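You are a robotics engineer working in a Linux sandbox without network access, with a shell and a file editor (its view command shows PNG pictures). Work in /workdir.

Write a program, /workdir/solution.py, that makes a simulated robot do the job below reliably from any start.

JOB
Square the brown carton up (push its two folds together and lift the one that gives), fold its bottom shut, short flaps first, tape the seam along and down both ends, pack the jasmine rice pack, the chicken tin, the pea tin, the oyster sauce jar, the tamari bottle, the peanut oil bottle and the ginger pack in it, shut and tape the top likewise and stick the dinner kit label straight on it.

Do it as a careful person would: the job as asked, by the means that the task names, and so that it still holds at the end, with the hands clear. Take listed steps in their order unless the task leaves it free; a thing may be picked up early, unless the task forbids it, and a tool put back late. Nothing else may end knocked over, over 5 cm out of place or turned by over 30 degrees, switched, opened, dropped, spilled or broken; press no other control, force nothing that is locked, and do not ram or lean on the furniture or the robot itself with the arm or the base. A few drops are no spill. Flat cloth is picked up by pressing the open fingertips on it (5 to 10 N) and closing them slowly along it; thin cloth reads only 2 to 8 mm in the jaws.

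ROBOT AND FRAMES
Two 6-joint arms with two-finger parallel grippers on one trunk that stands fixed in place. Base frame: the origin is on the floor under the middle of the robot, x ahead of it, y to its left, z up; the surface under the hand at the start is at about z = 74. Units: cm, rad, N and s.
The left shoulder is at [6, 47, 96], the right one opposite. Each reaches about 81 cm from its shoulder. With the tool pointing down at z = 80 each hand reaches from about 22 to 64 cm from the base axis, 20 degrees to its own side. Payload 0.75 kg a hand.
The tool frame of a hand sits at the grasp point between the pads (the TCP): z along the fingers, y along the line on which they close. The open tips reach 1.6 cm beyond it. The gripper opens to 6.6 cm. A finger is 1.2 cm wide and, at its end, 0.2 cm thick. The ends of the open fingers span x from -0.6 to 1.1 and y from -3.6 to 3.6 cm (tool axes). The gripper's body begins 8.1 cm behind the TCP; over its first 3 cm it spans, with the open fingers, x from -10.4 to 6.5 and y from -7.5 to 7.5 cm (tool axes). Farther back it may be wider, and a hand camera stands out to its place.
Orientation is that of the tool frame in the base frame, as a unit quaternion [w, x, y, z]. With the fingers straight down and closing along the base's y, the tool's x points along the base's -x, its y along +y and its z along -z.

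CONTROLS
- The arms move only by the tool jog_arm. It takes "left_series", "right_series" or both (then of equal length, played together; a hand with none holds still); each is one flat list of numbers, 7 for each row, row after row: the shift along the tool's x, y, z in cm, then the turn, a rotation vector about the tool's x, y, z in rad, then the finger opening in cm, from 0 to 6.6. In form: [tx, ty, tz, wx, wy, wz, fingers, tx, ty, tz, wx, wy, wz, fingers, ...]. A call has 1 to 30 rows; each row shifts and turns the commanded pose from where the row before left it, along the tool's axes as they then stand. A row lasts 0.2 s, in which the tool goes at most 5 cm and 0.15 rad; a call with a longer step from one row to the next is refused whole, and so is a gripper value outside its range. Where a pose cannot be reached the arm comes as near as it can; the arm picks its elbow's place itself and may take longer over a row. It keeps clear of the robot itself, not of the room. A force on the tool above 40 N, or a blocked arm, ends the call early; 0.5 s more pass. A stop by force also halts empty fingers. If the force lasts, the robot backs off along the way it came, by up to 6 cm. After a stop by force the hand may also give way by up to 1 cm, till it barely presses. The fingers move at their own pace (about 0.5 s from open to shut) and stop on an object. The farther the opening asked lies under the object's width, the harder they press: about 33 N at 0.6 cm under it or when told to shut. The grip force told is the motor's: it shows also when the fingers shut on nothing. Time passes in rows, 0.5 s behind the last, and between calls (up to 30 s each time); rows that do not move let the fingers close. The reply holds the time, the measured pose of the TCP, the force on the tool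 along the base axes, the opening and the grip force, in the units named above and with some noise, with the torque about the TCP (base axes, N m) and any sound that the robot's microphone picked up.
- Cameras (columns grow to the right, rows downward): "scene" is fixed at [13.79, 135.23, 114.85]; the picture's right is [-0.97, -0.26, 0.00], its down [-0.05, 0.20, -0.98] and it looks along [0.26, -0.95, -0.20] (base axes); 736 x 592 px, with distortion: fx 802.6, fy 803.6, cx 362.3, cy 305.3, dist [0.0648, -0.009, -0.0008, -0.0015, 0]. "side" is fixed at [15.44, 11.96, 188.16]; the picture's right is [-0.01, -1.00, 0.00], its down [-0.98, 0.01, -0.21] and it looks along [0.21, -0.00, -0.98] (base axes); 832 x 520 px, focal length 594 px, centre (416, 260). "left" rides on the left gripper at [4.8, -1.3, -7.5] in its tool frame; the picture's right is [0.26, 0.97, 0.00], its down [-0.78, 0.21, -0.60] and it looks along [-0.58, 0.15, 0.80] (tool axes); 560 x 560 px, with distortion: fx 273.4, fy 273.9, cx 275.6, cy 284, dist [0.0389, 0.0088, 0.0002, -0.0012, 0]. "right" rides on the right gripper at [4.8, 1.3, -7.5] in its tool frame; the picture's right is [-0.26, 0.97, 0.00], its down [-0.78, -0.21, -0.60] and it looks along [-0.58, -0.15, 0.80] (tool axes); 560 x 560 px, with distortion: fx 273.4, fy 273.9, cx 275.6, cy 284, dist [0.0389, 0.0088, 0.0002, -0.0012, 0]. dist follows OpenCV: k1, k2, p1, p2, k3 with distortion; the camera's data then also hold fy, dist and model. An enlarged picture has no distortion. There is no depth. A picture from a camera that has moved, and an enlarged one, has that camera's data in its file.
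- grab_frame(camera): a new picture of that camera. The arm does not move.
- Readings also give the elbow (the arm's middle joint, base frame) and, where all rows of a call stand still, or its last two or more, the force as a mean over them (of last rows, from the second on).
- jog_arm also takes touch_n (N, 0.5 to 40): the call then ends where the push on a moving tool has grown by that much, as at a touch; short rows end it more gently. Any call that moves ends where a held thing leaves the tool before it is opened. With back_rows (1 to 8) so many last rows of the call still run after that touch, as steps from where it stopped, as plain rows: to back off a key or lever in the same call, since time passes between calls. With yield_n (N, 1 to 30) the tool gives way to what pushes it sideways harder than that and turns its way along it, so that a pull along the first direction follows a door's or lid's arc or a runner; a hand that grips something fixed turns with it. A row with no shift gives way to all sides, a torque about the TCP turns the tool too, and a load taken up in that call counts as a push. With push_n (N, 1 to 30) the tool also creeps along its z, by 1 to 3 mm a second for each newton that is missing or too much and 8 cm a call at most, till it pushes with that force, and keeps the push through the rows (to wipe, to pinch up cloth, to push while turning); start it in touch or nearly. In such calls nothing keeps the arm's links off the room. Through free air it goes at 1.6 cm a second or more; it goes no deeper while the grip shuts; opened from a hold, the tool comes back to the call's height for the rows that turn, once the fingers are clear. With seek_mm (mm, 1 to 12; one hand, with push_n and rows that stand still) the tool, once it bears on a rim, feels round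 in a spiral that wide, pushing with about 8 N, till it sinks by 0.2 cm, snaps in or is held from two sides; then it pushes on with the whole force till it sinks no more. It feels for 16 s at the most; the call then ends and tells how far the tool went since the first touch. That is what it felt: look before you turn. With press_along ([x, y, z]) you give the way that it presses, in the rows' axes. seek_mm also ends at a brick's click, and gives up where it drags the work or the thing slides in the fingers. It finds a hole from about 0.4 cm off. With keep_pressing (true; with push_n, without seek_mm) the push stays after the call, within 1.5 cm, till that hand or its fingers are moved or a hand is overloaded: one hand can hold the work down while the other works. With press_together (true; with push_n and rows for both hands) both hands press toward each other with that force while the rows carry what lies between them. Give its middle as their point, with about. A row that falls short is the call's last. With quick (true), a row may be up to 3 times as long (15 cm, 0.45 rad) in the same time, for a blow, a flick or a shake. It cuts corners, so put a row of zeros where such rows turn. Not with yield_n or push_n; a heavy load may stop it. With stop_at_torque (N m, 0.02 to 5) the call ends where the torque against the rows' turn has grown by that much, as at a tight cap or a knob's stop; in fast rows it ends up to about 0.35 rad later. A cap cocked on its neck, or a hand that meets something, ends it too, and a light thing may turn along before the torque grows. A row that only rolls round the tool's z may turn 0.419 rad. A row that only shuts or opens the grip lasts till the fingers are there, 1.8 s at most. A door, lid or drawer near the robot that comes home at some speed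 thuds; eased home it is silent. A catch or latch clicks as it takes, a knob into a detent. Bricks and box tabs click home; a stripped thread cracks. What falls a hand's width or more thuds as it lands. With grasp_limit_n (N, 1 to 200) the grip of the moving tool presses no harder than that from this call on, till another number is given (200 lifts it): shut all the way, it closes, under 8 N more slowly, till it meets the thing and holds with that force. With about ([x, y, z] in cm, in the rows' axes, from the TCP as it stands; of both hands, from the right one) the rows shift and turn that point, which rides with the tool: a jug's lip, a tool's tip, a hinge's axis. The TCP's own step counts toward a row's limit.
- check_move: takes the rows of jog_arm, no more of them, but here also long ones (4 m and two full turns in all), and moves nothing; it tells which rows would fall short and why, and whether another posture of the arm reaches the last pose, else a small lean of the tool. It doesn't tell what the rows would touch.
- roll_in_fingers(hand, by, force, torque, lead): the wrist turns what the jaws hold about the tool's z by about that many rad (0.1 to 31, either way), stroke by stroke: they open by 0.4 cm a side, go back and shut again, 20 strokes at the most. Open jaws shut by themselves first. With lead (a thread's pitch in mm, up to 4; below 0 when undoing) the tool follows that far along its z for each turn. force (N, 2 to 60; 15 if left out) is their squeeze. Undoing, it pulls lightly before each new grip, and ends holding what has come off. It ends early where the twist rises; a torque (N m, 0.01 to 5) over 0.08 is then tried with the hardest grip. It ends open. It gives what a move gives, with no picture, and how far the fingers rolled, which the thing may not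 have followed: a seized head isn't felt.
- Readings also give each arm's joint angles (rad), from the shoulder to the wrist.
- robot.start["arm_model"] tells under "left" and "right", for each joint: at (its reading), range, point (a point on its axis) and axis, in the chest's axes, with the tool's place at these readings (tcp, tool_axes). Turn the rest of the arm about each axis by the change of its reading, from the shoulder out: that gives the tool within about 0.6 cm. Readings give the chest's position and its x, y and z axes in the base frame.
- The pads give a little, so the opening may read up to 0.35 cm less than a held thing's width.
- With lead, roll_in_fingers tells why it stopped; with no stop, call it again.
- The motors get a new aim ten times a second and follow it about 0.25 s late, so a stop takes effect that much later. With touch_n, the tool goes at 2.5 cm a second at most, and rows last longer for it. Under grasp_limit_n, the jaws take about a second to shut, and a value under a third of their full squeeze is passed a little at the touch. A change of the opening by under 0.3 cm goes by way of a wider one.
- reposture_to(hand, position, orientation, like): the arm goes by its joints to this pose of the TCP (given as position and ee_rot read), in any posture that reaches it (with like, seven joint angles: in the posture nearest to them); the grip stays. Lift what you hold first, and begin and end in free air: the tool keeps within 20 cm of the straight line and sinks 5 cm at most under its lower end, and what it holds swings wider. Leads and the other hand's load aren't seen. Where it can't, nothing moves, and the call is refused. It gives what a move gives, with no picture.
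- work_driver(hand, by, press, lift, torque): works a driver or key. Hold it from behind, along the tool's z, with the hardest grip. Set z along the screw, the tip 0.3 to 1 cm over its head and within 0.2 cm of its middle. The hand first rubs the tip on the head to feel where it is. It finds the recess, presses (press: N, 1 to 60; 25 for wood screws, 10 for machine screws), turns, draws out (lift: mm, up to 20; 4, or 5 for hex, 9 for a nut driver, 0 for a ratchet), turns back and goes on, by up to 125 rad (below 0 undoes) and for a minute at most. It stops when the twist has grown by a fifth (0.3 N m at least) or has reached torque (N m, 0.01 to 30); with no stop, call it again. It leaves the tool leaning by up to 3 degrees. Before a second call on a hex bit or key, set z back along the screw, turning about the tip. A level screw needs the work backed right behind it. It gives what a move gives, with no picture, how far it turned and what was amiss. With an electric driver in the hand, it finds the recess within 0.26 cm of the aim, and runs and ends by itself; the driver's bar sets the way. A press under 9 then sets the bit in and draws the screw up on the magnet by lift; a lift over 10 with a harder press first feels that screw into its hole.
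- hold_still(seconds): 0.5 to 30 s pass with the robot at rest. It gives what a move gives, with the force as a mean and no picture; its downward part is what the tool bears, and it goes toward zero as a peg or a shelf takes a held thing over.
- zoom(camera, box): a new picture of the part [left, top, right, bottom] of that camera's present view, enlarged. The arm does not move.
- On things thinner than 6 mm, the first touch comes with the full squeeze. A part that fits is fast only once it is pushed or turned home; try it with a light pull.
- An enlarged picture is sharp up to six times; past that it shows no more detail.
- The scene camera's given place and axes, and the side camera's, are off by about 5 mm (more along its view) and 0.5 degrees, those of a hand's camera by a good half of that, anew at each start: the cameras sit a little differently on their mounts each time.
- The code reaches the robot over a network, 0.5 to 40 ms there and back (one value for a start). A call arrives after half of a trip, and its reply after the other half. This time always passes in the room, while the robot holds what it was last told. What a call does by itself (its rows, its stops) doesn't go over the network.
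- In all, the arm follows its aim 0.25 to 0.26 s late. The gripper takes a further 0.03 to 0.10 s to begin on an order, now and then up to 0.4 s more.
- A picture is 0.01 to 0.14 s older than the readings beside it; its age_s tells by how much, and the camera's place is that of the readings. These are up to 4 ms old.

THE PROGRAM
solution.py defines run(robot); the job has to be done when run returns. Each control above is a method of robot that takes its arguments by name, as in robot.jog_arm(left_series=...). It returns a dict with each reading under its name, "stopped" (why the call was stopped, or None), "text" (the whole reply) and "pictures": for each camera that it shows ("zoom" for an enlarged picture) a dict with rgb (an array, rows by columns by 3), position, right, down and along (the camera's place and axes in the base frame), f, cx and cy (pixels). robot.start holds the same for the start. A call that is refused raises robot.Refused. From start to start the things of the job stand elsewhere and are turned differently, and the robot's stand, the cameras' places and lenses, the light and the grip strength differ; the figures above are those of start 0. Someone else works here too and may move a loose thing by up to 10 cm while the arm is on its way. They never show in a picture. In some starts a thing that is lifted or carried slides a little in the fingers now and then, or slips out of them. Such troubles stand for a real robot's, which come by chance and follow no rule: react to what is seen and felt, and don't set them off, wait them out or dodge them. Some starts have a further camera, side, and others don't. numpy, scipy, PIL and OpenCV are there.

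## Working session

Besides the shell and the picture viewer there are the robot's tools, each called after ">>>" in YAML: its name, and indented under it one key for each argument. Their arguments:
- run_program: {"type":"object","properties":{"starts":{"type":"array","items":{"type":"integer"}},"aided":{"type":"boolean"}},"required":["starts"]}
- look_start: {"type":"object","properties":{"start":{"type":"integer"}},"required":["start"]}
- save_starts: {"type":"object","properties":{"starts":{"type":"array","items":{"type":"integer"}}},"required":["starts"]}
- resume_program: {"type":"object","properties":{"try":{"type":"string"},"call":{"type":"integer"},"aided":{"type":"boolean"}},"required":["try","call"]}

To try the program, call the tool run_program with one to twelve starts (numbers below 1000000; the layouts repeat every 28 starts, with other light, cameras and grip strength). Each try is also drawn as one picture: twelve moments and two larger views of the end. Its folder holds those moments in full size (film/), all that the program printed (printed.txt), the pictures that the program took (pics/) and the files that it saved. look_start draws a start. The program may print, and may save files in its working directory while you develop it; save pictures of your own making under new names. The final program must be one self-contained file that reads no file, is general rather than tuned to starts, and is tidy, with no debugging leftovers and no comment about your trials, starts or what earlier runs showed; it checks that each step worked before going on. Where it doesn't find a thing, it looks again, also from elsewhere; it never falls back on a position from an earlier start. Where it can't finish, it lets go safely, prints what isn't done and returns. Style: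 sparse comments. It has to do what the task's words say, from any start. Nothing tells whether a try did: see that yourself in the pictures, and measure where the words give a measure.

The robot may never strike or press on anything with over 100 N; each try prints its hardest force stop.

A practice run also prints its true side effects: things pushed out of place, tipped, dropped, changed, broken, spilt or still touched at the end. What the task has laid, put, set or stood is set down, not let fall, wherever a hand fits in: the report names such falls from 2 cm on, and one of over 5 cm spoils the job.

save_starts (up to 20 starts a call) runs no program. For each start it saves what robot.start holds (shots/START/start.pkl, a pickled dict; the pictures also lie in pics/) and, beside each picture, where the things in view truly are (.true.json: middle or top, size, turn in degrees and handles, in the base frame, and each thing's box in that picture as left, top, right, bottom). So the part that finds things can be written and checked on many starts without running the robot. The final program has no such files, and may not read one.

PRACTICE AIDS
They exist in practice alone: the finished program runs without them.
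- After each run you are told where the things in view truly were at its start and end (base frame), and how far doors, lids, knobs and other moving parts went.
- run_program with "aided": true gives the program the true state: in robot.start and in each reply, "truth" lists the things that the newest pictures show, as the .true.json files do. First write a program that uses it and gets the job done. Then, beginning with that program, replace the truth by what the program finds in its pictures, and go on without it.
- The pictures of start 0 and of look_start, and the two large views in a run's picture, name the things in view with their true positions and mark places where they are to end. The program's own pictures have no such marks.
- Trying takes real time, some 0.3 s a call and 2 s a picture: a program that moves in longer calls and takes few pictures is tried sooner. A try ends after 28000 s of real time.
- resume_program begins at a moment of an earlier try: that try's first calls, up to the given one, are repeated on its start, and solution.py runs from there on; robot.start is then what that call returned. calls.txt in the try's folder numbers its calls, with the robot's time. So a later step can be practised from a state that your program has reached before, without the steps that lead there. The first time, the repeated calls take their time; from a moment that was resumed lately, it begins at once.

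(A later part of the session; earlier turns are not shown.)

>>> run_program:
  starts: [1,4,7,9,12,14,15,16,20,21,25,27]
  aided: true

```text
start 1: the program crashed; ended at 1 s after 1 calls; force stops 0; side effects: none; picture: runs/057_start1/film.png
truly, at the start (base frame, cm): brown carton middle [48.7, -12.9, 74.2], turned -87.0 degrees; jasmine rice pack middle [57.6, 8.3, 78.4], turned 39.0 degrees; brown carton inside top [43.8, -13.2, 82.3], turned -87.0 degrees; chicken tin middle [48.9, 9.6, 77.0], turned -147.0 degrees; pea tin middle [56.1, 22.9, 77.7], turned 141.0 degrees; oyster sauce jar middle [43.4, 19.0, 77.3], turned 136.0 degrees; tamari bottle middle [46.3, 28.0, 78.5], turned -18.0 degrees; peanut oil bottle middle [35.2, 33.1, 78.0], turned -167.0 degrees; ginger pack middle [30.3, 17.2, 77.0], turned 165.0 degrees; dinner kit label middle [75.1, -42.8, 81.5], turned -114.0 degrees; brown carton left bottom flap middle [39.4, -10.4, 74.8], turned to 0.0 degrees (shut 90.0, open 0.0); brown carton front bottom flap middle [39.1, -13.4, 74.2], turned to 0.0 degrees (shut 90.0, open 0.0); brown carton left wall middle [48.6, -9.9, 74.8], turned to 2.0 degrees (shut 90.0, open 0.0); brown carton back bottom flap middle [40.0, -29.4, 75.1], turned to 0.0 degrees (shut 90.0, open 0.0); burner head middle [41.7, 65.3, 75.2], turned -125.0 degrees; brown carton right bottom flap middle [40.6, -32.4, 74.5], turned to -0.0 degrees (shut 90.0, open 0.0)
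truly, at the end (base frame, cm): jasmine rice pack middle [57.6, 8.3, 78.4], turned 39.0 degrees; brown carton inside top [43.8, -13.2, 82.3], turned -87.0 degrees; chicken tin middle [48.9, 9.6, 77.0], turned -147.0 degrees; pea tin middle [56.1, 22.9, 77.7], turned 141.0 degrees; oyster sauce jar middle [43.4, 19.0, 77.3], turned 136.0 degrees; tamari bottle middle [46.3, 28.0, 78.5], turned -18.0 degrees; peanut oil bottle middle [35.2, 33.1, 78.0], turned -167.0 degrees; ginger pack middle [30.3, 17.2, 77.0], turned 165.0 degrees; dinner kit label middle [75.1, -42.8, 81.5], turned -114.0 degrees; brown carton left bottom flap middle [39.4, -10.4, 74.8], turned to 0.0 degrees (shut 90.0, open 0.0); brown carton front bottom flap middle [39.1, -13.4, 74.2], turned to 0.0 degrees (shut 90.0, open 0.0); burner head middle [41.7, 65.3, 75.2], turned -125.0 degrees; brown carton left wall middle [48.6, -9.9, 74.8], turned to 2.0 degrees (shut 90.0, open 0.0); brown carton back bottom flap middle [40.0, -29.4, 75.1], turned to 0.0 degrees (shut 90.0, open 0.0); knob bezel middle [41.7, 56.7, 74.4], turned -90.0 degrees; flame ring middle [50.4, 74.0, 74.6], turned -90.0 degrees
truly, parts that move: brown carton left bottom flap turns from 90 (shut) to 0 (open) degrees: 0 at the start, 0 to 0 on the way, 0 at the end; brown carton front bottom flap turns from 90 (shut) to 0 (open) degrees: 0 at the start, 0 to 0 on the way, 0 at the end; brown carton left wall turns from 90 (shut) to 0 (open) degrees: 2 at the start, 2 to 2 on the way, 2 at the end; brown carton back bottom flap turns from 90 (shut) to 0 (open) degrees: 0 at the start, 0 to 0 on the way, 0 at the end; brown carton right bottom flap turns from 90 (shut) to 0 (open) degrees: -0 at the start, -0 to -0 on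 the way, -0 at the end
Traceback (most recent call last):
  File "solution.py", line 26, in run
    h.move(*[pose([0,0,max(0,108-a.goal[2,3])])@a.goal for a in h.arms.values()])
    ~~~~~~^^^^^^^^^^^^^^^^^^^^^^^^^^^^^^^^^^^^^^^^^^^^^^^^^^^^^^^^^^^^^^^^^^^^^^^
  File "/workdir/dev/motion.py", line 145, in move
    return self.play(tracks, **options)
           ~~~~~~~~~^^^^^^^^^^^^^^^^^^^
  File "/workdir/dev/motion.py", line 119, in play
    self.note(self.robot.jog_arm(**series, **options))
              ~~~~~~~~~~~~~~~~~~^^^^^^^^^^^^^^^^^^^^^
  File "/workdir/dev/devutil.py", line 12, in call
    s.rec.append({k:(s.h.arms[k].sent.copy(),joints(r,k),r[k+'_contact_force'],r[k+'_wrist_torque'],s.h.arms[k].drag.copy()) for k in SIDES}); pickle.dump(s.rec,open('rec.pk','wb'))
    ^^^^^^^^^^^^
AttributeError: 'function' object has no attribute 'append'

start 4: the program crashed; ended at 0 s after 0 calls; force stops 0; side effects: none; picture: runs/057_start4/film.png
truly, at the start (base frame, cm): brown carton middle [44.7, 13.0, 74.2], turned -90.0 degrees; jasmine rice pack middle [61.6, 50.4, 78.4], turned -43.0 degrees; brown carton inside top [39.7, 13.0, 82.3], turned -90.0 degrees; chicken tin middle [53.0, 29.6, 77.0], turned -158.0 degrees; pea tin middle [35.5, 29.0, 77.7], turned -3.0 degrees; oyster sauce jar middle [32.7, 40.2, 77.3], turned 85.0 degrees; tamari bottle middle [63.8, 40.1, 78.5], turned 74.0 degrees; peanut oil bottle middle [62.8, 27.7, 78.0], turned 22.0 degrees; ginger pack middle [29.8, 46.9, 77.0], turned 35.0 degrees; dinner kit label middle [66.7, -26.0, 81.5], turned -90.0 degrees; brown carton back bottom flap middle [35.1, -3.0, 75.1], turned to 0.0 degrees (shut 90.0, open 0.0); brown carton right bottom flap middle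 [35.5, -6.0, 74.5], turned to -0.0 degrees (shut 90.0, open 0.0); brown carton front bottom flap middle [35.1, 13.0, 74.2], turned to 0.0 degrees (shut 90.0, open 0.0); brown carton left bottom flap middle [35.5, 16.0, 74.8], turned to 0.0 degrees (shut 90.0, open 0.0); brown carton back wall middle [44.7, -3.0, 75.1], turned to 178.0 degrees (shut 90.0, open 0.0); brown carton right wall middle [44.7, -6.0, 74.5], turned to 2.0 degrees (shut 90.0, open 0.0)
truly, at the end (base frame, cm): brown carton middle [44.7, 13.0, 74.2], turned -90.0 degrees; jasmine rice pack middle [61.6, 50.4, 78.4], turned -43.0 degrees; brown carton inside top [39.7, 13.0, 82.3], turned -90.0 degrees; chicken tin middle [53.0, 29.6, 77.0], turned -158.0 degrees; pea tin middle [35.5, 29.0, 77.7], turned -3.0 degrees; oyster sauce jar middle [32.7, 40.2, 77.3], turned 85.0 degrees; tamari bottle middle [63.8, 40.1, 78.5], turned 74.0 degrees; peanut oil bottle middle [62.8, 27.7, 78.0], turned 22.0 degrees; ginger pack middle [29.8, 46.9, 77.0], turned 35.0 degrees; dinner kit label middle [66.7, -26.0, 81.5], turned -90.0 degrees; brown carton back bottom flap middle [35.1, -3.0, 75.1], turned to 0.0 degrees (shut 90.0, open 0.0); brown carton right bottom flap middle [35.5, -6.0, 74.5], turned to -0.0 degrees (shut 90.0, open 0.0); brown carton front bottom flap middle [35.1, 13.0, 74.2], turned to 0.0 degrees (shut 90.0, open 0.0); brown carton left bottom flap middle [35.5, 16.0, 74.8], turned to 0.0 degrees (shut 90.0, open 0.0); brown carton back wall middle [44.7, -3.0, 75.1], turned to 178.0 degrees (shut 90.0, open 0.0); brown carton right wall middle [44.7, -6.0, 74.5], turned to 2.0 degrees (shut 90.0, open 0.0)
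truly, parts that move: brown carton back bottom flap turns from 90 (shut) to 0 (open) degrees: 0 at the start, 0 to 0 on the way, 0 at the end; brown carton right bottom flap turns from 90 (shut) to 0 (open) degrees: -0 at the start, -0 to -0 on the way, -0 at the end; brown carton front bottom flap turns from 90 (shut) to 0 (open) degrees: 0 at the start, 0 to 0 on the way, 0 at the end; brown carton left bottom flap turns from 90 (shut) to 0 (open) degrees: 0 at the start, 0 to 0 on the way, 0 at the end; brown carton back wall turns from 90 (shut) to 0 (open) degrees: 178 at the start, 178 to 178 on the way, 178 at the end; brown carton right wall turns from 90 (shut) to 0 (open) degrees: 2 at the start, 2 to 2 on the way, 2 at the end
Traceback (most recent call last):
  File "solution.py", line 26, in run
    h.move(*[pose([0,0,max(0,108-a.goal[2,3])])@a.goal for a in h.arms.values()])
    ~~~~~~^^^^^^^^^^^^^^^^^^^^^^^^^^^^^^^^^^^^^^^^^^^^^^^^^^^^^^^^^^^^^^^^^^^^^^^
  File "/workdir/dev/motion.py", line 143, in move
    q = self.arms[side].solve(blend(way[k], way[k + 1], s - k), q)
  File "/workdir/dev/motion.py", line 62, in solve
    raise Trouble(f'the {self.side} hand cannot reach {T[:3, 3].round()}')
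motion.Trouble: the right hand cannot reach [ 29.   2. 105.]

start 7: the program crashed; ended at 1 s after 1 calls; force stops 0; side effects: none; picture: runs/057_start7/film.png
truly, at the start (base frame, cm): brown carton middle [31.4, -13.7, 74.2], turned -82.0 degrees; jasmine rice pack middle [41.8, 15.9, 78.4], turned -72.0 degrees; brown carton inside top [26.5, -14.4, 82.3], turned -82.0 degrees; chicken tin middle [48.7, 25.0, 77.0], turned -36.0 degrees; pea tin middle [52.9, 5.0, 77.7], turned 32.0 degrees; oyster sauce jar middle [55.2, 16.2, 77.3], turned 0.0 degrees; tamari bottle middle [44.5, 6.5, 78.5], turned -63.0 degrees; peanut oil bottle middle [59.0, 27.7, 78.0], turned 60.0 degrees; ginger pack middle [31.9, 16.5, 77.0], turned -57.0 degrees; dinner kit label middle [68.5, -42.0, 81.5], turned -113.0 degrees; flame ring middle [45.4, 69.0, 74.6], turned -90.0 degrees; burner cap middle [54.1, 69.0, 74.6], turned -90.0 degrees; burner head middle [36.7, 60.3, 75.2], turned -125.0 degrees; flame ring middle [45.4, 60.3, 74.6], turned -90.0 degrees; brown carton back wall middle [33.6, -29.6, 75.1], turned to 178.0 degrees (shut 90.0, open 0.0); brown carton back top flap middle [43.2, -28.2, 75.1], turned to 0.0 degrees (shut 90.0, open 0.0)
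truly, at the end (base frame, cm): brown carton middle [31.4, -13.7, 74.2], turned -82.0 degrees; jasmine rice pack middle [41.8, 15.9, 78.4], turned -72.0 degrees; brown carton inside top [26.5, -14.4, 82.3], turned -82.0 degrees; chicken tin middle [48.7, 25.0, 77.0], turned -36.0 degrees; pea tin middle [52.9, 5.0, 77.7], turned 32.0 degrees; oyster sauce jar middle [55.2, 16.2, 77.3], turned 0.0 degrees; tamari bottle middle [44.5, 6.5, 78.5], turned -63.0 degrees; peanut oil bottle middle [59.0, 27.7, 78.0], turned 60.0 degrees; ginger pack middle [31.9, 16.5, 77.0], turned -57.0 degrees; dinner kit label middle [68.5, -42.0, 81.5], turned -113.0 degrees; flame ring middle [45.4, 69.0, 74.6], turned -90.0 degrees; brown carton back wall middle [33.6, -29.6, 75.1], turned to 178.0 degrees (shut 90.0, open 0.0); brown carton back top flap middle [43.2, -28.2, 75.1], turned to 0.0 degrees (shut 90.0, open 0.0); brown carton left wall middle [31.0, -10.7, 74.8], turned to 2.0 degrees (shut 90.0, open 0.0); brown carton front top flap middle [40.9, -12.4, 74.2], turned to 0.0 degrees (shut 90.0, open 0.0); brown carton left top flap middle [40.1, -9.5, 74.8], turned to 0.0 degrees (shut 90.0, open 0.0)
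truly, parts that move: brown carton back wall turns from 90 (shut) to 0 (open) degrees: 178 at the start, 178 to 178 on the way, 178 at the end; brown carton back top flap turns from 90 (shut) to 0 (open) degrees: 0 at the start, 0 to 0 on the way, 0 at the end; brown carton left wall turns from 90 (shut) to 0 (open) degrees: 2 at the start, 2 to 2 on the way, 2 at the end; brown carton front top flap turns from 90 (shut) to 0 (open) degrees: 0 at the start, 0 to 0 on the way, 0 at the end; brown carton left top flap turns from 90 (shut) to 0 (open) degrees: 0 at the start, 0 to 0 on the way, 0 at the end
Traceback (most recent call last):
  File "solution.py", line 26, in run
    h.move(*[pose([0,0,max(0,108-a.goal[2,3])])@a.goal for a in h.arms.values()])
    ~~~~~~^^^^^^^^^^^^^^^^^^^^^^^^^^^^^^^^^^^^^^^^^^^^^^^^^^^^^^^^^^^^^^^^^^^^^^^
  File "/workdir/dev/motion.py", line 145, in move
    return self.play(tracks, **options)
           ~~~~~~~~~^^^^^^^^^^^^^^^^^^^
  File "/workdir/dev/motion.py", line 119, in play
    self.note(self.robot.jog_arm(**series, **options))
              ~~~~~~~~~~~~~~~~~~^^^^^^^^^^^^^^^^^^^^^
  File "/workdir/dev/devutil.py", line 12, in call
    s.rec.append({k:(s.h.arms[k].sent.copy(),joints(r,k),r[k+'_contact_force'],r[k+'_wrist_torque'],s.h.arms[k].drag.copy()) for k in SIDES}); pickle.dump(s.rec,open('rec.pk','wb'))
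    ^^^^^^^^^^^^
AttributeError: 'function' object has no attribute 'append'

start 9: the program crashed; ended at 1 s after 1 calls; force stops 0; side effects: none; picture: runs/057_start9/film.png
truly, at the start (base frame, cm): brown carton middle [37.5, -6.5, 74.2], turned -72.0 degrees; jasmine rice pack middle [54.2, 27.5, 78.4], turned -95.0 degrees; brown carton inside top [32.8, -8.0, 82.3], turned -72.0 degrees; chicken tin middle [32.6, 24.9, 77.0], turned 120.0 degrees; pea tin middle [66.4, 31.6, 77.7], turned -157.0 degrees; oyster sauce jar middle [38.2, 12.6, 77.3], turned 178.0 degrees; tamari bottle middle [59.8, 9.7, 78.5], turned 167.0 degrees; peanut oil bottle middle [40.6, 23.1, 78.0], turned 67.0 degrees; ginger pack middle [51.5, 12.5, 77.0], turned 1.0 degrees; dinner kit label middle [71.7, -42.1, 81.5], turned -125.0 degrees; brown carton left bottom flap middle [27.8, -6.5, 74.8], turned to 0.0 degrees (shut 90.0, open 0.0); brown carton front bottom flap middle [28.4, -9.5, 74.2], turned to 0.0 degrees (shut 90.0, open 0.0); brown carton left wall middle [36.6, -3.6, 74.8], turned to 2.0 degrees (shut 90.0, open 0.0); brown carton back bottom flap middle [33.4, -24.7, 75.1], turned to 0.0 degrees (shut 90.0, open 0.0); brown carton back wall middle [42.5, -21.7, 75.1], turned to 178.0 degrees (shut 90.0, open 0.0); brown carton left top flap middle [45.4, -0.7, 74.8], turned to 0.0 degrees (shut 90.0, open 0.0)
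truly, at the end (base frame, cm): brown carton middle [37.5, -6.5, 74.2], turned -72.0 degrees; jasmine rice pack middle [54.2, 27.5, 78.4], turned -95.0 degrees; brown carton inside top [32.8, -8.0, 82.3], turned -72.0 degrees; chicken tin middle [32.6, 24.9, 77.0], turned 120.0 degrees; pea tin middle [66.4, 31.6, 77.7], turned -157.0 degrees; oyster sauce jar middle [38.2, 12.6, 77.3], turned 178.0 degrees; tamari bottle middle [59.8, 9.7, 78.5], turned 167.0 degrees; peanut oil bottle middle [40.6, 23.1, 78.0], turned 67.0 degrees; ginger pack middle [51.5, 12.5, 77.0], turned 1.0 degrees; dinner kit label middle [71.7, -42.1, 81.5], turned -125.0 degrees; brown carton left bottom flap middle [27.8, -6.5, 74.8], turned to 0.0 degrees (shut 90.0, open 0.0); brown carton front bottom flap middle [28.4, -9.5, 74.2], turned to 0.0 degrees (shut 90.0, open 0.0); brown carton left wall middle [36.6, -3.6, 74.8], turned to 2.0 degrees (shut 90.0, open 0.0); brown carton back bottom flap middle [33.4, -24.7, 75.1], turned to 0.0 degrees (shut 90.0, open 0.0); brown carton back wall middle [42.5, -21.7, 75.1], turned to 178.0 degrees (shut 90.0, open 0.0); brown carton left top flap middle [45.4, -0.7, 74.8], turned to 0.0 degrees (shut 90.0, open 0.0)
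truly, parts that move: brown carton left bottom flap turns from 90 (shut) to 0 (open) degrees: 0 at the start, 0 to 0 on the way, 0 at the end; brown carton front bottom flap turns from 90 (shut) to 0 (open) degrees: 0 at the start, 0 to 0 on the way, 0 at the end; brown carton left wall turns from 90 (shut) to 0 (open) degrees: 2 at the start, 2 to 2 on the way, 2 at the end; brown carton back bottom flap turns from 90 (shut) to 0 (open) degrees: 0 at the start, 0 to 0 on the way, 0 at the end; brown carton back wall turns from 90 (shut) to 0 (open) degrees: 178 at the start, 178 to 178 on the way, 178 at the end; brown carton left top flap turns from 90 (shut) to 0 (open) degrees: 0 at the start, 0 to 0 on the way, 0 at the end
Traceback (most recent call last):
  File "solution.py", line 26, in run
    h.move(*[pose([0,0,max(0,108-a.goal[2,3])])@a.goal for a in h.arms.values()])
    ~~~~~~^^^^^^^^^^^^^^^^^^^^^^^^^^^^^^^^^^^^^^^^^^^^^^^^^^^^^^^^^^^^^^^^^^^^^^^
  File "/workdir/dev/motion.py", line 145, in move
    return self.play(tracks, **options)
           ~~~~~~~~~^^^^^^^^^^^^^^^^^^^
  File "/workdir/dev/motion.py", line 119, in play
    self.note(self.robot.jog_arm(**series, **options))
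              ~~~~~~~~~~~~~~~~~~^^^^^^^^^^^^^^^^^^^^^
  File "/workdir/dev/devutil.py", line 12, in call
    s.rec.append({k:(s.h.arms[k].sent.copy(),joints(r,k),r[k+'_contact_force'],r[k+'_wrist_torque'],s.h.arms[k].drag.copy()) for k in SIDES}); pickle.dump(s.rec,open('rec.pk','wb'))
    ^^^^^^^^^^^^
AttributeError: 'function' object has no attribute 'append'

start 12: the program crashed; ended at 1 s after 1 calls; force stops 0; side effects: none; picture: runs/057_start12/film.png
truly, at the start (base frame, cm): brown carton middle [43.2, 0.4, 74.2], turned -70.0 degrees; jasmine rice pack middle [60.5, 17.8, 78.4], turned 102.0 degrees; brown carton inside top [38.5, -1.2, 82.3], turned -70.0 degrees; chicken tin middle [54.0, 27.3, 77.0], turned 166.0 degrees; pea tin middle [44.6, 33.9, 77.7], turned -151.0 degrees; oyster sauce jar middle [49.0, 17.7, 77.3], turned -156.0 degrees; tamari bottle middle [39.9, 26.1, 78.5], turned 100.0 degrees; peanut oil bottle middle [60.7, 38.3, 78.0], turned -9.0 degrees; ginger pack middle [35.2, 17.7, 77.0], turned -177.0 degrees; dinner kit label middle [74.3, -35.0, 81.5], turned -101.0 degrees; brown carton back bottom flap middle [39.6, -17.9, 75.1], turned to 0.0 degrees (shut 90.0, open 0.0); brown carton front bottom flap middle [34.1, -2.8, 74.2], turned to 0.0 degrees (shut 90.0, open 0.0); brown carton left bottom flap middle [33.5, 0.1, 74.8], turned to 0.0 degrees (shut 90.0, open 0.0); brown carton right bottom flap middle [40.9, -20.6, 74.5], turned to -0.0 degrees (shut 90.0, open 0.0); brown carton back wall middle [48.6, -14.6, 75.1], turned to 178.0 degrees (shut 90.0, open 0.0); brown carton left wall middle [42.2, 3.3, 74.8], turned to 2.0 degrees (shut 90.0, open 0.0)
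truly, at the end (base frame, cm): brown carton middle [43.2, 0.4, 74.2], turned -70.0 degrees; jasmine rice pack middle [60.5, 17.8, 78.4], turned 102.0 degrees; brown carton inside top [38.5, -1.2, 82.3], turned -70.0 degrees; chicken tin middle [54.0, 27.3, 77.0], turned 166.0 degrees; pea tin middle [44.6, 33.9, 77.7], turned -151.0 degrees; oyster sauce jar middle [49.0, 17.7, 77.3], turned -156.0 degrees; tamari bottle middle [39.9, 26.1, 78.5], turned 100.0 degrees; peanut oil bottle middle [60.7, 38.3, 78.0], turned -9.0 degrees; ginger pack middle [35.2, 17.7, 77.0], turned -177.0 degrees; dinner kit label middle [74.3, -35.0, 81.5], turned -101.0 degrees; brown carton back bottom flap middle [39.6, -17.9, 75.1], turned to 0.0 degrees (shut 90.0, open 0.0); brown carton front bottom flap middle [34.1, -2.8, 74.2], turned to 0.0 degrees (shut 90.0, open 0.0); brown carton left bottom flap middle [33.5, 0.1, 74.8], turned to 0.0 degrees (shut 90.0, open 0.0); brown carton right bottom flap middle [40.9, -20.6, 74.5], turned to -0.0 degrees (shut 90.0, open 0.0); brown carton back wall middle [48.6, -14.6, 75.1], turned to 178.0 degrees (shut 90.0, open 0.0); brown carton left wall middle [42.2, 3.3, 74.8], turned to 2.0 degrees (shut 90.0, open 0.0)
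truly, parts that move: brown carton back bottom flap turns from 90 (shut) to 0 (open) degrees: 0 at the start, 0 to 0 on the way, 0 at the end; brown carton front bottom flap turns from 90 (shut) to 0 (open) degrees: 0 at the start, 0 to 0 on the way, 0 at the end; brown carton left bottom flap turns from 90 (shut) to 0 (open) degrees: 0 at the start, 0 to 0 on the way, 0 at the end; brown carton right bottom flap turns from 90 (shut) to 0 (open) degrees: -0 at the start, -0 to -0 on the way, -0 at the end; brown carton back wall turns from 90 (shut) to 0 (open) degrees: 178 at the start, 178 to 178 on the way, 178 at the end; brown carton left wall turns from 90 (shut) to 0 (open) degrees: 2 at the start, 2 to 2 on the way, 2 at the end
Traceback (most recent call last):
  File "solution.py", line 26, in run
    h.move(*[pose([0,0,max(0,108-a.goal[2,3])])@a.goal for a in h.arms.values()])
    ~~~~~~^^^^^^^^^^^^^^^^^^^^^^^^^^^^^^^^^^^^^^^^^^^^^^^^^^^^^^^^^^^^^^^^^^^^^^^
  File "/workdir/dev/motion.py", line 145, in move
    return self.play(tracks, **options)
           ~~~~~~~~~^^^^^^^^^^^^^^^^^^^
  File "/workdir/dev/motion.py", line 119, in play
    self.note(self.robot.jog_arm(**series, **options))
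              ~~~~~~~~~~~~~~~~~~^^^^^^^^^^^^^^^^^^^^^
  File "/workdir/dev/devutil.py", line 12, in call
    s.rec.append({k:(s.h.arms[k].sent.copy(),joints(r,k),r[k+'_contact_force'],r[k+'_wrist_torque'],s.h.arms[k].drag.copy()) for k in SIDES}); pickle.dump(s.rec,open('rec.pk','wb'))
    ^^^^^^^^^^^^
AttributeError: 'function' object has no attribute 'append'

start 14: the program crashed; ended at 0 s after 0 calls; force stops 0; side effects: none; picture: runs/057_start14/film.png
truly, at the start (base frame, cm): brown carton middle [48.7, 24.4, 74.2], turned -102.0 degrees; jasmine rice pack middle [42.7, 49.1, 78.4], turned -123.0 degrees; brown carton inside top [43.9, 25.4, 82.3], turned -102.0 degrees; chicken tin middle [71.3, 19.5, 77.0], turned -116.0 degrees; pea tin middle [69.1, 28.3, 77.7], turned -11.0 degrees; oyster sauce jar middle [72.8, 41.5, 77.3], turned 1.0 degrees; tamari bottle middle [54.4, 43.4, 78.5], turned 134.0 degrees; peanut oil bottle middle [60.7, 50.5, 78.0], turned 137.0 degrees; ginger pack middle [36.0, 41.3, 77.0], turned -42.0 degrees; dinner kit label middle [74.6, -29.0, 81.5], turned -59.0 degrees; brown carton right bottom flap middle [35.9, 7.6, 74.5], turned to -0.0 degrees (shut 90.0, open 0.0); brown carton back bottom flap middle [36.1, 10.7, 75.1], turned to 0.0 degrees (shut 90.0, open 0.0); brown carton back wall middle [45.5, 8.7, 75.1], turned to 178.0 degrees (shut 90.0, open 0.0); brown carton left bottom flap middle [40.3, 29.2, 74.8], turned to 0.0 degrees (shut 90.0, open 0.0); brown carton front bottom flap middle [39.3, 26.3, 74.2], turned to 0.0 degrees (shut 90.0, open 0.0); brown carton back top flap middle [55.0, 6.8, 75.1], turned to 0.0 degrees (shut 90.0, open 0.0)
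truly, at the end (base frame, cm): brown carton middle [48.7, 24.4, 74.2], turned -102.0 degrees; jasmine rice pack middle [42.7, 49.1, 78.4], turned -123.0 degrees; brown carton inside top [43.9, 25.4, 82.3], turned -102.0 degrees; chicken tin middle [71.3, 19.5, 77.0], turned -116.0 degrees; pea tin middle [69.1, 28.3, 77.7], turned -11.0 degrees; oyster sauce jar middle [72.8, 41.5, 77.3], turned 1.0 degrees; tamari bottle middle [54.4, 43.4, 78.5], turned 134.0 degrees; peanut oil bottle middle [60.7, 50.5, 78.0], turned 137.0 degrees; ginger pack middle [36.0, 41.3, 77.0], turned -42.0 degrees; dinner kit label middle [74.6, -29.0, 81.5], turned -59.0 degrees; brown carton right bottom flap middle [35.9, 7.6, 74.5], turned to -0.0 degrees (shut 90.0, open 0.0); brown carton back bottom flap middle [36.1, 10.7, 75.1], turned to 0.0 degrees (shut 90.0, open 0.0); brown carton back wall middle [45.5, 8.7, 75.1], turned to 178.0 degrees (shut 90.0, open 0.0); brown carton left bottom flap middle [40.3, 29.2, 74.8], turned to 0.0 degrees (shut 90.0, open 0.0); brown carton front bottom flap middle [39.3, 26.3, 74.2], turned to 0.0 degrees (shut 90.0, open 0.0); brown carton back top flap middle [55.0, 6.8, 75.1], turned to 0.0 degrees (shut 90.0, open 0.0)
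truly, parts that move: brown carton right bottom flap turns from 90 (shut) to 0 (open) degrees: -0 at the start, -0 to -0 on the way, -0 at the end; brown carton back bottom flap turns from 90 (shut) to 0 (open) degrees: 0 at the start, 0 to 0 on the way, 0 at the end; brown carton back wall turns from 90 (shut) to 0 (open) degrees: 178 at the start, 178 to 178 on the way, 178 at the end; brown carton left bottom flap turns from 90 (shut) to 0 (open) degrees: 0 at the start, 0 to 0 on the way, 0 at the end; brown carton front bottom flap turns from 90 (shut) to 0 (open) degrees: 0 at the start, 0 to 0 on the way, 0 at the end; brown carton back top flap turns from 90 (shut) to 0 (open) degrees: 0 at the start, 0 to 0 on the way, 0 at the end
Traceback (most recent call last):
  File "solution.py", line 26, in run
    h.move(*[pose([0,0,max(0,108-a.goal[2,3])])@a.goal for a in h.arms.values()])
    ~~~~~~^^^^^^^^^^^^^^^^^^^^^^^^^^^^^^^^^^^^^^^^^^^^^^^^^^^^^^^^^^^^^^^^^^^^^^^
  File "/workdir/dev/motion.py", line 143, in move
    q = self.arms[side].solve(blend(way[k], way[k + 1], s - k), q)
  File "/workdir/dev/motion.py", line 62, in solve
    raise Trouble(f'the {self.side} hand cannot reach {T[:3, 3].round()}')
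motion.Trouble: the right hand cannot reach [ 29.   2. 102.]

start 15: the program crashed; ended at 0 s after 0 calls; force stops 0; side effects: none; picture: runs/057_start15/film.png
truly, at the start (base frame, cm): brown carton middle [48.1, 5.6, 74.2], turned -91.0 degrees; jasmine rice pack middle [65.0, 23.4, 78.4], turned -66.0 degrees; brown carton inside top [43.1, 5.7, 82.3], turned -91.0 degrees; chicken tin middle [35.9, 39.1, 77.0], turned 172.0 degrees; pea tin middle [48.9, 30.7, 77.7], turned -152.0 degrees; oyster sauce jar middle [40.6, 27.6, 77.3], turned -164.0 degrees; tamari bottle middle [46.3, 48.4, 78.5], turned -163.0 degrees; peanut oil bottle middle [58.7, 35.4, 78.0], turned 103.0 degrees; ginger pack middle [32.4, 26.9, 77.0], turned -53.0 degrees; dinner kit label middle [67.8, -21.4, 81.5], turned -88.0 degrees; brown carton back bottom flap middle [38.1, -10.2, 75.1], turned to 0.0 degrees (shut 90.0, open 0.0); brown carton front bottom flap middle [38.4, 5.7, 74.2], turned to 0.0 degrees (shut 90.0, open 0.0); brown carton right bottom flap middle [38.4, -13.3, 74.5], turned to -0.0 degrees (shut 90.0, open 0.0); brown carton left bottom flap middle [38.9, 8.7, 74.8], turned to 0.0 degrees (shut 90.0, open 0.0); brown carton back wall middle [47.7, -10.4, 75.1], turned to 178.0 degrees (shut 90.0, open 0.0); brown carton left wall middle [48.1, 8.6, 74.8], turned to 2.0 degrees (shut 90.0, open 0.0)
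truly, at the end (base frame, cm): brown carton middle [48.1, 5.6, 74.2], turned -91.0 degrees; jasmine rice pack middle [65.0, 23.4, 78.4], turned -66.0 degrees; brown carton inside top [43.1, 5.7, 82.3], turned -91.0 degrees; chicken tin middle [35.9, 39.1, 77.0], turned 172.0 degrees; pea tin middle [48.9, 30.7, 77.7], turned -152.0 degrees; oyster sauce jar middle [40.6, 27.6, 77.3], turned -164.0 degrees; tamari bottle middle [46.3, 48.4, 78.5], turned -163.0 degrees; peanut oil bottle middle [58.7, 35.4, 78.0], turned 103.0 degrees; ginger pack middle [32.4, 26.9, 77.0], turned -53.0 degrees; dinner kit label middle [67.8, -21.4, 81.5], turned -88.0 degrees; brown carton back bottom flap middle [38.1, -10.2, 75.1], turned to 0.0 degrees (shut 90.0, open 0.0); brown carton front bottom flap middle [38.4, 5.7, 74.2], turned to 0.0 degrees (shut 90.0, open 0.0); brown carton right bottom flap middle [38.4, -13.3, 74.5], turned to -0.0 degrees (shut 90.0, open 0.0); brown carton left bottom flap middle [38.9, 8.7, 74.8], turned to 0.0 degrees (shut 90.0, open 0.0); brown carton back wall middle [47.7, -10.4, 75.1], turned to 178.0 degrees (shut 90.0, open 0.0); brown carton left wall middle [48.1, 8.6, 74.8], turned to 2.0 degrees (shut 90.0, open 0.0)
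truly, parts that move: brown carton back bottom flap turns from 90 (shut) to 0 (open) degrees: 0 at the start, 0 to 0 on the way, 0 at the end; brown carton front bottom flap turns from 90 (shut) to 0 (open) degrees: 0 at the start, 0 to 0 on the way, 0 at the end; brown carton right bottom flap turns from 90 (shut) to 0 (open) degrees: -0 at the start, -0 to -0 on the way, -0 at the end; brown carton left bottom flap turns from 90 (shut) to 0 (open) degrees: 0 at the start, 0 to 0 on the way, 0 at the end; brown carton back wall turns from 90 (shut) to 0 (open) degrees: 178 at the start, 178 to 178 on the way, 178 at the end; brown carton left wall turns from 90 (shut) to 0 (open) degrees: 2 at the start, 2 to 2 on the way, 2 at the end
Traceback (most recent call last):
  File "solution.py", line 26, in run
    h.move(*[pose([0,0,max(0,108-a.goal[2,3])])@a.goal for a in h.arms.values()])
    ~~~~~~^^^^^^^^^^^^^^^^^^^^^^^^^^^^^^^^^^^^^^^^^^^^^^^^^^^^^^^^^^^^^^^^^^^^^^^
  File "/workdir/dev/motion.py", line 143, in move
    q = self.arms[side].solve(blend(way[k], way[k + 1], s - k), q)
  File "/workdir/dev/motion.py", line 62, in solve
    raise Trouble(f'the {self.side} hand cannot reach {T[:3, 3].round()}')
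motion.Trouble: the right hand cannot reach [ 35.  -3. 105.]

start 16: the program crashed; ended at 1 s after 1 calls; force stops 0; side effects: none; picture: runs/057_start16/film.png
truly, at the start (base frame, cm): brown carton middle [30.1, -13.0, 74.2], turned -83.0 degrees; jasmine rice pack middle [61.4, -10.8, 78.4], turned -49.0 degrees; brown carton inside top [25.1, -13.6, 82.3], turned -83.0 degrees; chicken tin middle [33.2, 16.0, 77.0], turned 112.0 degrees; pea tin middle [55.3, 13.7, 77.7], turned -7.0 degrees; oyster sauce jar middle [46.9, 5.0, 77.3], turned 41.0 degrees; tamari bottle middle [42.9, 13.9, 78.5], turned 45.0 degrees; peanut oil bottle middle [30.8, 28.2, 78.0], turned -54.0 degrees; ginger pack middle [37.3, 5.4, 77.0], turned -71.0 degrees; dinner kit label middle [72.0, -46.7, 81.5], turned -88.0 degrees; brown carton left top flap middle [38.9, -8.9, 74.8], turned to 0.0 degrees (shut 90.0, open 0.0); brown carton left wall middle [29.7, -10.0, 74.8], turned to 2.0 degrees (shut 90.0, open 0.0); brown carton front top flap middle [39.6, -11.9, 74.2], turned to 0.0 degrees (shut 90.0, open 0.0); brown carton back wall middle [31.9, -28.9, 75.1], turned to 178.0 degrees (shut 90.0, open 0.0); brown carton left bottom flap middle [20.5, -11.1, 74.8], turned to 0.0 degrees (shut 90.0, open 0.0); brown carton front bottom flap middle [20.5, -14.1, 74.2], turned to 0.0 degrees (shut 90.0, open 0.0)
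truly, at the end (base frame, cm): brown carton middle [30.1, -13.0, 74.2], turned -83.0 degrees; jasmine rice pack middle [61.4, -10.8, 78.4], turned -49.0 degrees; brown carton inside top [25.1, -13.6, 82.3], turned -83.0 degrees; chicken tin middle [33.2, 16.0, 77.0], turned 112.0 degrees; pea tin middle [55.3, 13.7, 77.7], turned -7.0 degrees; oyster sauce jar middle [46.9, 5.0, 77.3], turned 41.0 degrees; tamari bottle middle [42.9, 13.9, 78.5], turned 45.0 degrees; peanut oil bottle middle [30.8, 28.2, 78.0], turned -54.0 degrees; ginger pack middle [37.3, 5.4, 77.0], turned -71.0 degrees; dinner kit label middle [72.0, -46.7, 81.5], turned -88.0 degrees; brown carton left wall middle [29.7, -10.0, 74.8], turned to 2.0 degrees (shut 90.0, open 0.0); brown carton back wall middle [31.9, -28.9, 75.1], turned to 178.0 degrees (shut 90.0, open 0.0); brown carton left top flap middle [38.9, -8.9, 74.8], turned to 0.0 degrees (shut 90.0, open 0.0); brown carton front top flap middle [39.6, -11.9, 74.2], turned to 0.0 degrees (shut 90.0, open 0.0); brown carton left bottom flap middle [20.5, -11.1, 74.8], turned to 0.0 degrees (shut 90.0, open 0.0); brown carton front bottom flap middle [20.5, -14.1, 74.2], turned to 0.0 degrees (shut 90.0, open 0.0)
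truly, parts that move: brown carton left top flap turns from 90 (shut) to 0 (open) degrees: 0 at the start, 0 to 0 on the way, 0 at the end; brown carton left wall turns from 90 (shut) to 0 (open) degrees: 2 at the start, 2 to 2 on the way, 2 at the end; brown carton front top flap turns from 90 (shut) to 0 (open) degrees: 0 at the start, 0 to 0 on the way, 0 at the end; brown carton back wall turns from 90 (shut) to 0 (open) degrees: 178 at the start, 178 to 178 on the way, 178 at the end; brown carton left bottom flap turns from 90 (shut) to 0 (open) degrees: 0 at the start, 0 to 0 on the way, 0 at the end; brown carton front bottom flap turns from 90 (shut) to 0 (open) degrees: 0 at the start, 0 to 0 on the way, 0 at the end
Traceback (most recent call last):
  File "solution.py", line 26, in run
    h.move(*[pose([0,0,max(0,108-a.goal[2,3])])@a.goal for a in h.arms.values()])
    ~~~~~~^^^^^^^^^^^^^^^^^^^^^^^^^^^^^^^^^^^^^^^^^^^^^^^^^^^^^^^^^^^^^^^^^^^^^^^
  File "/workdir/dev/motion.py", line 145, in move
    return self.play(tracks, **options)
           ~~~~~~~~~^^^^^^^^^^^^^^^^^^^
  File "/workdir/dev/motion.py", line 119, in play
    self.note(self.robot.jog_arm(**series, **options))
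              ~~~~~~~~~~~~~~~~~~^^^^^^^^^^^^^^^^^^^^^
  File "/workdir/dev/devutil.py", line 12, in call
    s.rec.append({k:(s.h.arms[k].sent.copy(),joints(r,k),r[k+'_contact_force'],r[k+'_wrist_torque'],s.h.arms[k].drag.copy()) for k in SIDES}); pickle.dump(s.rec,open('rec.pk','wb'))
    ^^^^^^^^^^^^
AttributeError: 'function' object has no attribute 'append'

start 20: the program crashed; ended at 0 s after 0 calls; force stops 0; side effects: none; picture: runs/057_start20/film.png
truly, at the start (base frame, cm): brown carton middle [39.7, 8.0, 74.2], turned -90.0 degrees; jasmine rice pack middle [58.8, 29.3, 78.4], turned -133.0 degrees; brown carton inside top [34.7, 8.0, 82.3], turned -90.0 degrees; chicken tin middle [58.4, 9.9, 77.0], turned 156.0 degrees; pea tin middle [57.4, 47.0, 77.7], turned 44.0 degrees; oyster sauce jar middle [32.5, 31.1, 77.3], turned 40.0 degrees; tamari bottle middle [41.8, 33.1, 78.5], turned -3.0 degrees; peanut oil bottle middle [44.5, 50.3, 78.0], turned 162.0 degrees; ginger pack middle [23.9, 29.5, 77.0], turned -174.0 degrees; dinner kit label middle [61.7, -31.0, 81.5], turned -90.0 degrees; brown carton back bottom flap middle [30.1, -8.0, 75.1], turned to 0.0 degrees (shut 90.0, open 0.0); brown carton front bottom flap middle [30.1, 8.0, 74.2], turned to 0.0 degrees (shut 90.0, open 0.0); brown carton left bottom flap middle [30.5, 11.0, 74.8], turned to 0.0 degrees (shut 90.0, open 0.0); brown carton back wall middle [39.7, -8.0, 75.1], turned to 178.0 degrees (shut 90.0, open 0.0); brown carton left wall middle [39.7, 11.0, 74.8], turned to 2.0 degrees (shut 90.0, open 0.0); brown carton back top flap middle [49.3, -8.0, 75.1], turned to 0.0 degrees (shut 90.0, open 0.0)
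truly, at the end (base frame, cm): brown carton middle [39.7, 8.0, 74.2], turned -90.0 degrees; jasmine rice pack middle [58.8, 29.3, 78.4], turned -133.0 degrees; brown carton inside top [34.7, 8.0, 82.3], turned -90.0 degrees; chicken tin middle [58.4, 9.9, 77.0], turned 156.0 degrees; pea tin middle [57.4, 47.0, 77.7], turned 44.0 degrees; oyster sauce jar middle [32.5, 31.1, 77.3], turned 40.0 degrees; tamari bottle middle [41.8, 33.1, 78.5], turned -3.0 degrees; peanut oil bottle middle [44.5, 50.3, 78.0], turned 162.0 degrees; ginger pack middle [23.9, 29.5, 77.0], turned -174.0 degrees; dinner kit label middle [61.7, -31.0, 81.5], turned -90.0 degrees; brown carton back bottom flap middle [30.1, -8.0, 75.1], turned to 0.0 degrees (shut 90.0, open 0.0); brown carton front bottom flap middle [30.1, 8.0, 74.2], turned to 0.0 degrees (shut 90.0, open 0.0); brown carton left bottom flap middle [30.5, 11.0, 74.8], turned to 0.0 degrees (shut 90.0, open 0.0); brown carton back wall middle [39.7, -8.0, 75.1], turned to 178.0 degrees (shut 90.0, open 0.0); brown carton left wall middle [39.7, 11.0, 74.8], turned to 2.0 degrees (shut 90.0, open 0.0); brown carton back top flap middle [49.3, -8.0, 75.1], turned to 0.0 degrees (shut 90.0, open 0.0)
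truly, parts that move: brown carton back bottom flap turns from 90 (shut) to 0 (open) degrees: 0 at the start, 0 to 0 on the way, 0 at the end; brown carton front bottom flap turns from 90 (shut) to 0 (open) degrees: 0 at the start, 0 to 0 on the way, 0 at the end; brown carton left bottom flap turns from 90 (shut) to 0 (open) degrees: 0 at the start, 0 to 0 on the way, 0 at the end; brown carton back wall turns from 90 (shut) to 0 (open) degrees: 178 at the start, 178 to 178 on the way, 178 at the end; brown carton left wall turns from 90 (shut) to 0 (open) degrees: 2 at the start, 2 to 2 on the way, 2 at the end; brown carton back top flap turns from 90 (shut) to 0 (open) degrees: 0 at the start, 0 to 0 on the way, 0 at the end
Traceback (most recent call last):
  File "solution.py", line 26, in run
    h.move(*[pose([0,0,max(0,108-a.goal[2,3])])@a.goal for a in h.arms.values()])
    ~~~~~~^^^^^^^^^^^^^^^^^^^^^^^^^^^^^^^^^^^^^^^^^^^^^^^^^^^^^^^^^^^^^^^^^^^^^^^
  File "/workdir/dev/motion.py", line 143, in move
    q = self.arms[side].solve(blend(way[k], way[k + 1], s - k), q)
  File "/workdir/dev/motion.py", line 62, in solve
    raise Trouble(f'the {self.side} hand cannot reach {T[:3, 3].round()}')
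motion.Trouble: the right hand cannot reach [ 29.   1. 108.]

start 21: the program crashed; ended at 0 s after 0 calls; force stops 0; side effects: none; picture: runs/057_start21/film.png
truly, at the start (base frame, cm): brown carton middle [41.2, 9.5, 74.2], turned -60.0 degrees; jasmine rice pack middle [42.6, 35.3, 78.4], turned 139.0 degrees; brown carton inside top [36.9, 7.0, 82.3], turned -60.0 degrees; chicken tin middle [60.9, 9.0, 77.0], turned -11.0 degrees; pea tin middle [52.7, 30.3, 77.7], turned 137.0 degrees; oyster sauce jar middle [66.0, 30.8, 77.3], turned -105.0 degrees; tamari bottle middle [33.9, 47.6, 78.5], turned -128.0 degrees; peanut oil bottle middle [35.6, 26.5, 78.0], turned 121.0 degrees; ginger pack middle [28.4, 39.0, 77.0], turned 32.0 degrees; dinner kit label middle [71.8, -31.7, 81.5], turned -51.0 degrees; brown carton front bottom flap middle [32.9, 4.7, 74.2], turned to 0.0 degrees (shut 90.0, open 0.0); brown carton left bottom flap middle [31.7, 7.5, 74.8], turned to 0.0 degrees (shut 90.0, open 0.0); brown carton back bottom flap middle [40.9, -9.1, 75.1], turned to 0.0 degrees (shut 90.0, open 0.0); brown carton left wall middle [39.7, 12.1, 74.8], turned to 2.0 degrees (shut 90.0, open 0.0); brown carton back wall middle [49.2, -4.3, 75.1], turned to 178.0 degrees (shut 90.0, open 0.0); brown carton right bottom flap middle [42.7, -11.6, 74.5], turned to -0.0 degrees (shut 90.0, open 0.0)
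truly, at the end (base frame, cm): brown carton middle [41.2, 9.5, 74.2], turned -60.0 degrees; jasmine rice pack middle [42.6, 35.3, 78.4], turned 139.0 degrees; brown carton inside top [36.9, 7.0, 82.3], turned -60.0 degrees; chicken tin middle [60.9, 9.0, 77.0], turned -11.0 degrees; pea tin middle [52.7, 30.3, 77.7], turned 137.0 degrees; oyster sauce jar middle [66.0, 30.8, 77.3], turned -105.0 degrees; tamari bottle middle [33.9, 47.6, 78.5], turned -128.0 degrees; peanut oil bottle middle [35.6, 26.5, 78.0], turned 121.0 degrees; ginger pack middle [28.4, 39.0, 77.0], turned 32.0 degrees; dinner kit label middle [71.8, -31.7, 81.5], turned -51.0 degrees; brown carton front bottom flap middle [32.9, 4.7, 74.2], turned to 0.0 degrees (shut 90.0, open 0.0); brown carton left bottom flap middle [31.7, 7.5, 74.8], turned to 0.0 degrees (shut 90.0, open 0.0); brown carton back bottom flap middle [40.9, -9.1, 75.1], turned to 0.0 degrees (shut 90.0, open 0.0); brown carton left wall middle [39.7, 12.1, 74.8], turned to 2.0 degrees (shut 90.0, open 0.0); brown carton back wall middle [49.2, -4.3, 75.1], turned to 178.0 degrees (shut 90.0, open 0.0); brown carton right bottom flap middle [42.7, -11.6, 74.5], turned to -0.0 degrees (shut 90.0, open 0.0)
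truly, parts that move: brown carton front bottom flap turns from 90 (shut) to 0 (open) degrees: 0 at the start, 0 to 0 on the way, 0 at the end; brown carton left bottom flap turns from 90 (shut) to 0 (open) degrees: 0 at the start, 0 to 0 on the way, 0 at the end; brown carton back bottom flap turns from 90 (shut) to 0 (open) degrees: 0 at the start, 0 to 0 on the way, 0 at the end; brown carton left wall turns from 90 (shut) to 0 (open) degrees: 2 at the start, 2 to 2 on the way, 2 at the end; brown carton back wall turns from 90 (shut) to 0 (open) degrees: 178 at the start, 178 to 178 on the way, 178 at the end; brown carton right bottom flap turns from 90 (shut) to 0 (open) degrees: -0 at the start, -0 to -0 on the way, -0 at the end
Traceback (most recent call last):
  File "solution.py", line 26, in run
    h.move(*[pose([0,0,max(0,108-a.goal[2,3])])@a.goal for a in h.arms.values()])
    ~~~~~~^^^^^^^^^^^^^^^^^^^^^^^^^^^^^^^^^^^^^^^^^^^^^^^^^^^^^^^^^^^^^^^^^^^^^^^
  File "/workdir/dev/motion.py", line 143, in move
    q = self.arms[side].solve(blend(way[k], way[k + 1], s - k), q)
  File "/workdir/dev/motion.py", line 62, in solve
    raise Trouble(f'the {self.side} hand cannot reach {T[:3, 3].round()}')
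motion.Trouble: the right hand cannot reach [ 35.   0. 102.]

start 25: the program crashed; ended at 1 s after 1 calls; force stops 0; side effects: none; picture: runs/057_start25/film.png
truly, at the start (base frame, cm): brown carton middle [44.7, -7.0, 74.2], turned -90.0 degrees; jasmine rice pack middle [64.4, 27.4, 78.4], turned 118.0 degrees; brown carton inside top [39.7, -7.0, 82.3], turned -90.0 degrees; chicken tin middle [63.9, -11.4, 77.0], turned -88.0 degrees; pea tin middle [38.8, 35.1, 77.7], turned -72.0 degrees; oyster sauce jar middle [65.0, 10.1, 77.3], turned 180.0 degrees; tamari bottle middle [49.1, 14.5, 78.5], turned 167.0 degrees; peanut oil bottle middle [45.9, 34.7, 78.0], turned -69.0 degrees; ginger pack middle [29.8, 14.9, 77.0], turned 120.0 degrees; dinner kit label middle [66.7, -46.0, 81.5], turned -90.0 degrees; brown carton left bottom flap middle [35.5, -4.0, 74.8], turned to 0.0 degrees (shut 90.0, open 0.0); brown carton front bottom flap middle [35.1, -7.0, 74.2], turned to 0.0 degrees (shut 90.0, open 0.0); brown carton back bottom flap middle [35.1, -23.0, 75.1], turned to 0.0 degrees (shut 90.0, open 0.0); brown carton left wall middle [44.7, -4.0, 74.8], turned to 2.0 degrees (shut 90.0, open 0.0); brown carton right bottom flap middle [35.5, -26.0, 74.5], turned to -0.0 degrees (shut 90.0, open 0.0); brown carton back wall middle [44.7, -23.0, 75.1], turned to 178.0 degrees (shut 90.0, open 0.0)
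truly, at the end (base frame, cm): brown carton middle [44.7, -7.0, 74.2], turned -90.0 degrees; jasmine rice pack middle [64.4, 27.4, 78.4], turned 118.0 degrees; brown carton inside top [39.7, -7.0, 82.3], turned -90.0 degrees; chicken tin middle [63.9, -11.4, 77.0], turned -88.0 degrees; pea tin middle [38.8, 35.1, 77.7], turned -72.0 degrees; oyster sauce jar middle [65.0, 10.1, 77.3], turned 180.0 degrees; tamari bottle middle [49.1, 14.5, 78.5], turned 167.0 degrees; peanut oil bottle middle [45.9, 34.7, 78.0], turned -69.0 degrees; ginger pack middle [29.8, 14.9, 77.0], turned 120.0 degrees; dinner kit label middle [66.7, -46.0, 81.5], turned -90.0 degrees; brown carton left bottom flap middle [35.5, -4.0, 74.8], turned to 0.0 degrees (shut 90.0, open 0.0); brown carton front bottom flap middle [35.1, -7.0, 74.2], turned to 0.0 degrees (shut 90.0, open 0.0); brown carton back bottom flap middle [35.1, -23.0, 75.1], turned to 0.0 degrees (shut 90.0, open 0.0); brown carton left wall middle [44.7, -4.0, 74.8], turned to 2.0 degrees (shut 90.0, open 0.0); brown carton right bottom flap middle [35.5, -26.0, 74.5], turned to -0.0 degrees (shut 90.0, open 0.0); brown carton back wall middle [44.7, -23.0, 75.1], turned to 178.0 degrees (shut 90.0, open 0.0)
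truly, parts that move: brown carton left bottom flap turns from 90 (shut) to 0 (open) degrees: 0 at the start, 0 to 0 on the way, 0 at the end; brown carton front bottom flap turns from 90 (shut) to 0 (open) degrees: 0 at the start, 0 to 0 on the way, 0 at the end; brown carton back bottom flap turns from 90 (shut) to 0 (open) degrees: 0 at the start, 0 to 0 on the way, 0 at the end; brown carton left wall turns from 90 (shut) to 0 (open) degrees: 2 at the start, 2 to 2 on the way, 2 at the end; brown carton right bottom flap turns from 90 (shut) to 0 (open) degrees: -0 at the start, -0 to -0 on the way, -0 at the end; brown carton back wall turns from 90 (shut) to 0 (open) degrees: 178 at the start, 178 to 178 on the way, 178 at the end
Traceback (most recent call last):
  File "solution.py", line 26, in run
    h.move(*[pose([0,0,max(0,108-a.goal[2,3])])@a.goal for a in h.arms.values()])
    ~~~~~~^^^^^^^^^^^^^^^^^^^^^^^^^^^^^^^^^^^^^^^^^^^^^^^^^^^^^^^^^^^^^^^^^^^^^^^
  File "/workdir/dev/motion.py", line 145, in move
    return self.play(tracks, **options)
           ~~~~~~~~~^^^^^^^^^^^^^^^^^^^
  File "/workdir/dev/motion.py", line 119, in play
    self.note(self.robot.jog_arm(**series, **options))
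              ~~~~~~~~~~~~~~~~~~^^^^^^^^^^^^^^^^^^^^^
  File "/workdir/dev/devutil.py", line 12, in call
    s.rec.append({k:(s.h.arms[k].sent.copy(),joints(r,k),r[k+'_contact_force'],r[k+'_wrist_torque'],s.h.arms[k].drag.copy()) for k in SIDES}); pickle.dump(s.rec,open('rec.pk','wb'))
    ^^^^^^^^^^^^
AttributeError: 'function' object has no attribute 'append'

start 27: the program crashed; ended at 0 s after 0 calls; force stops 0; side effects: none; picture: runs/057_start27/film.png
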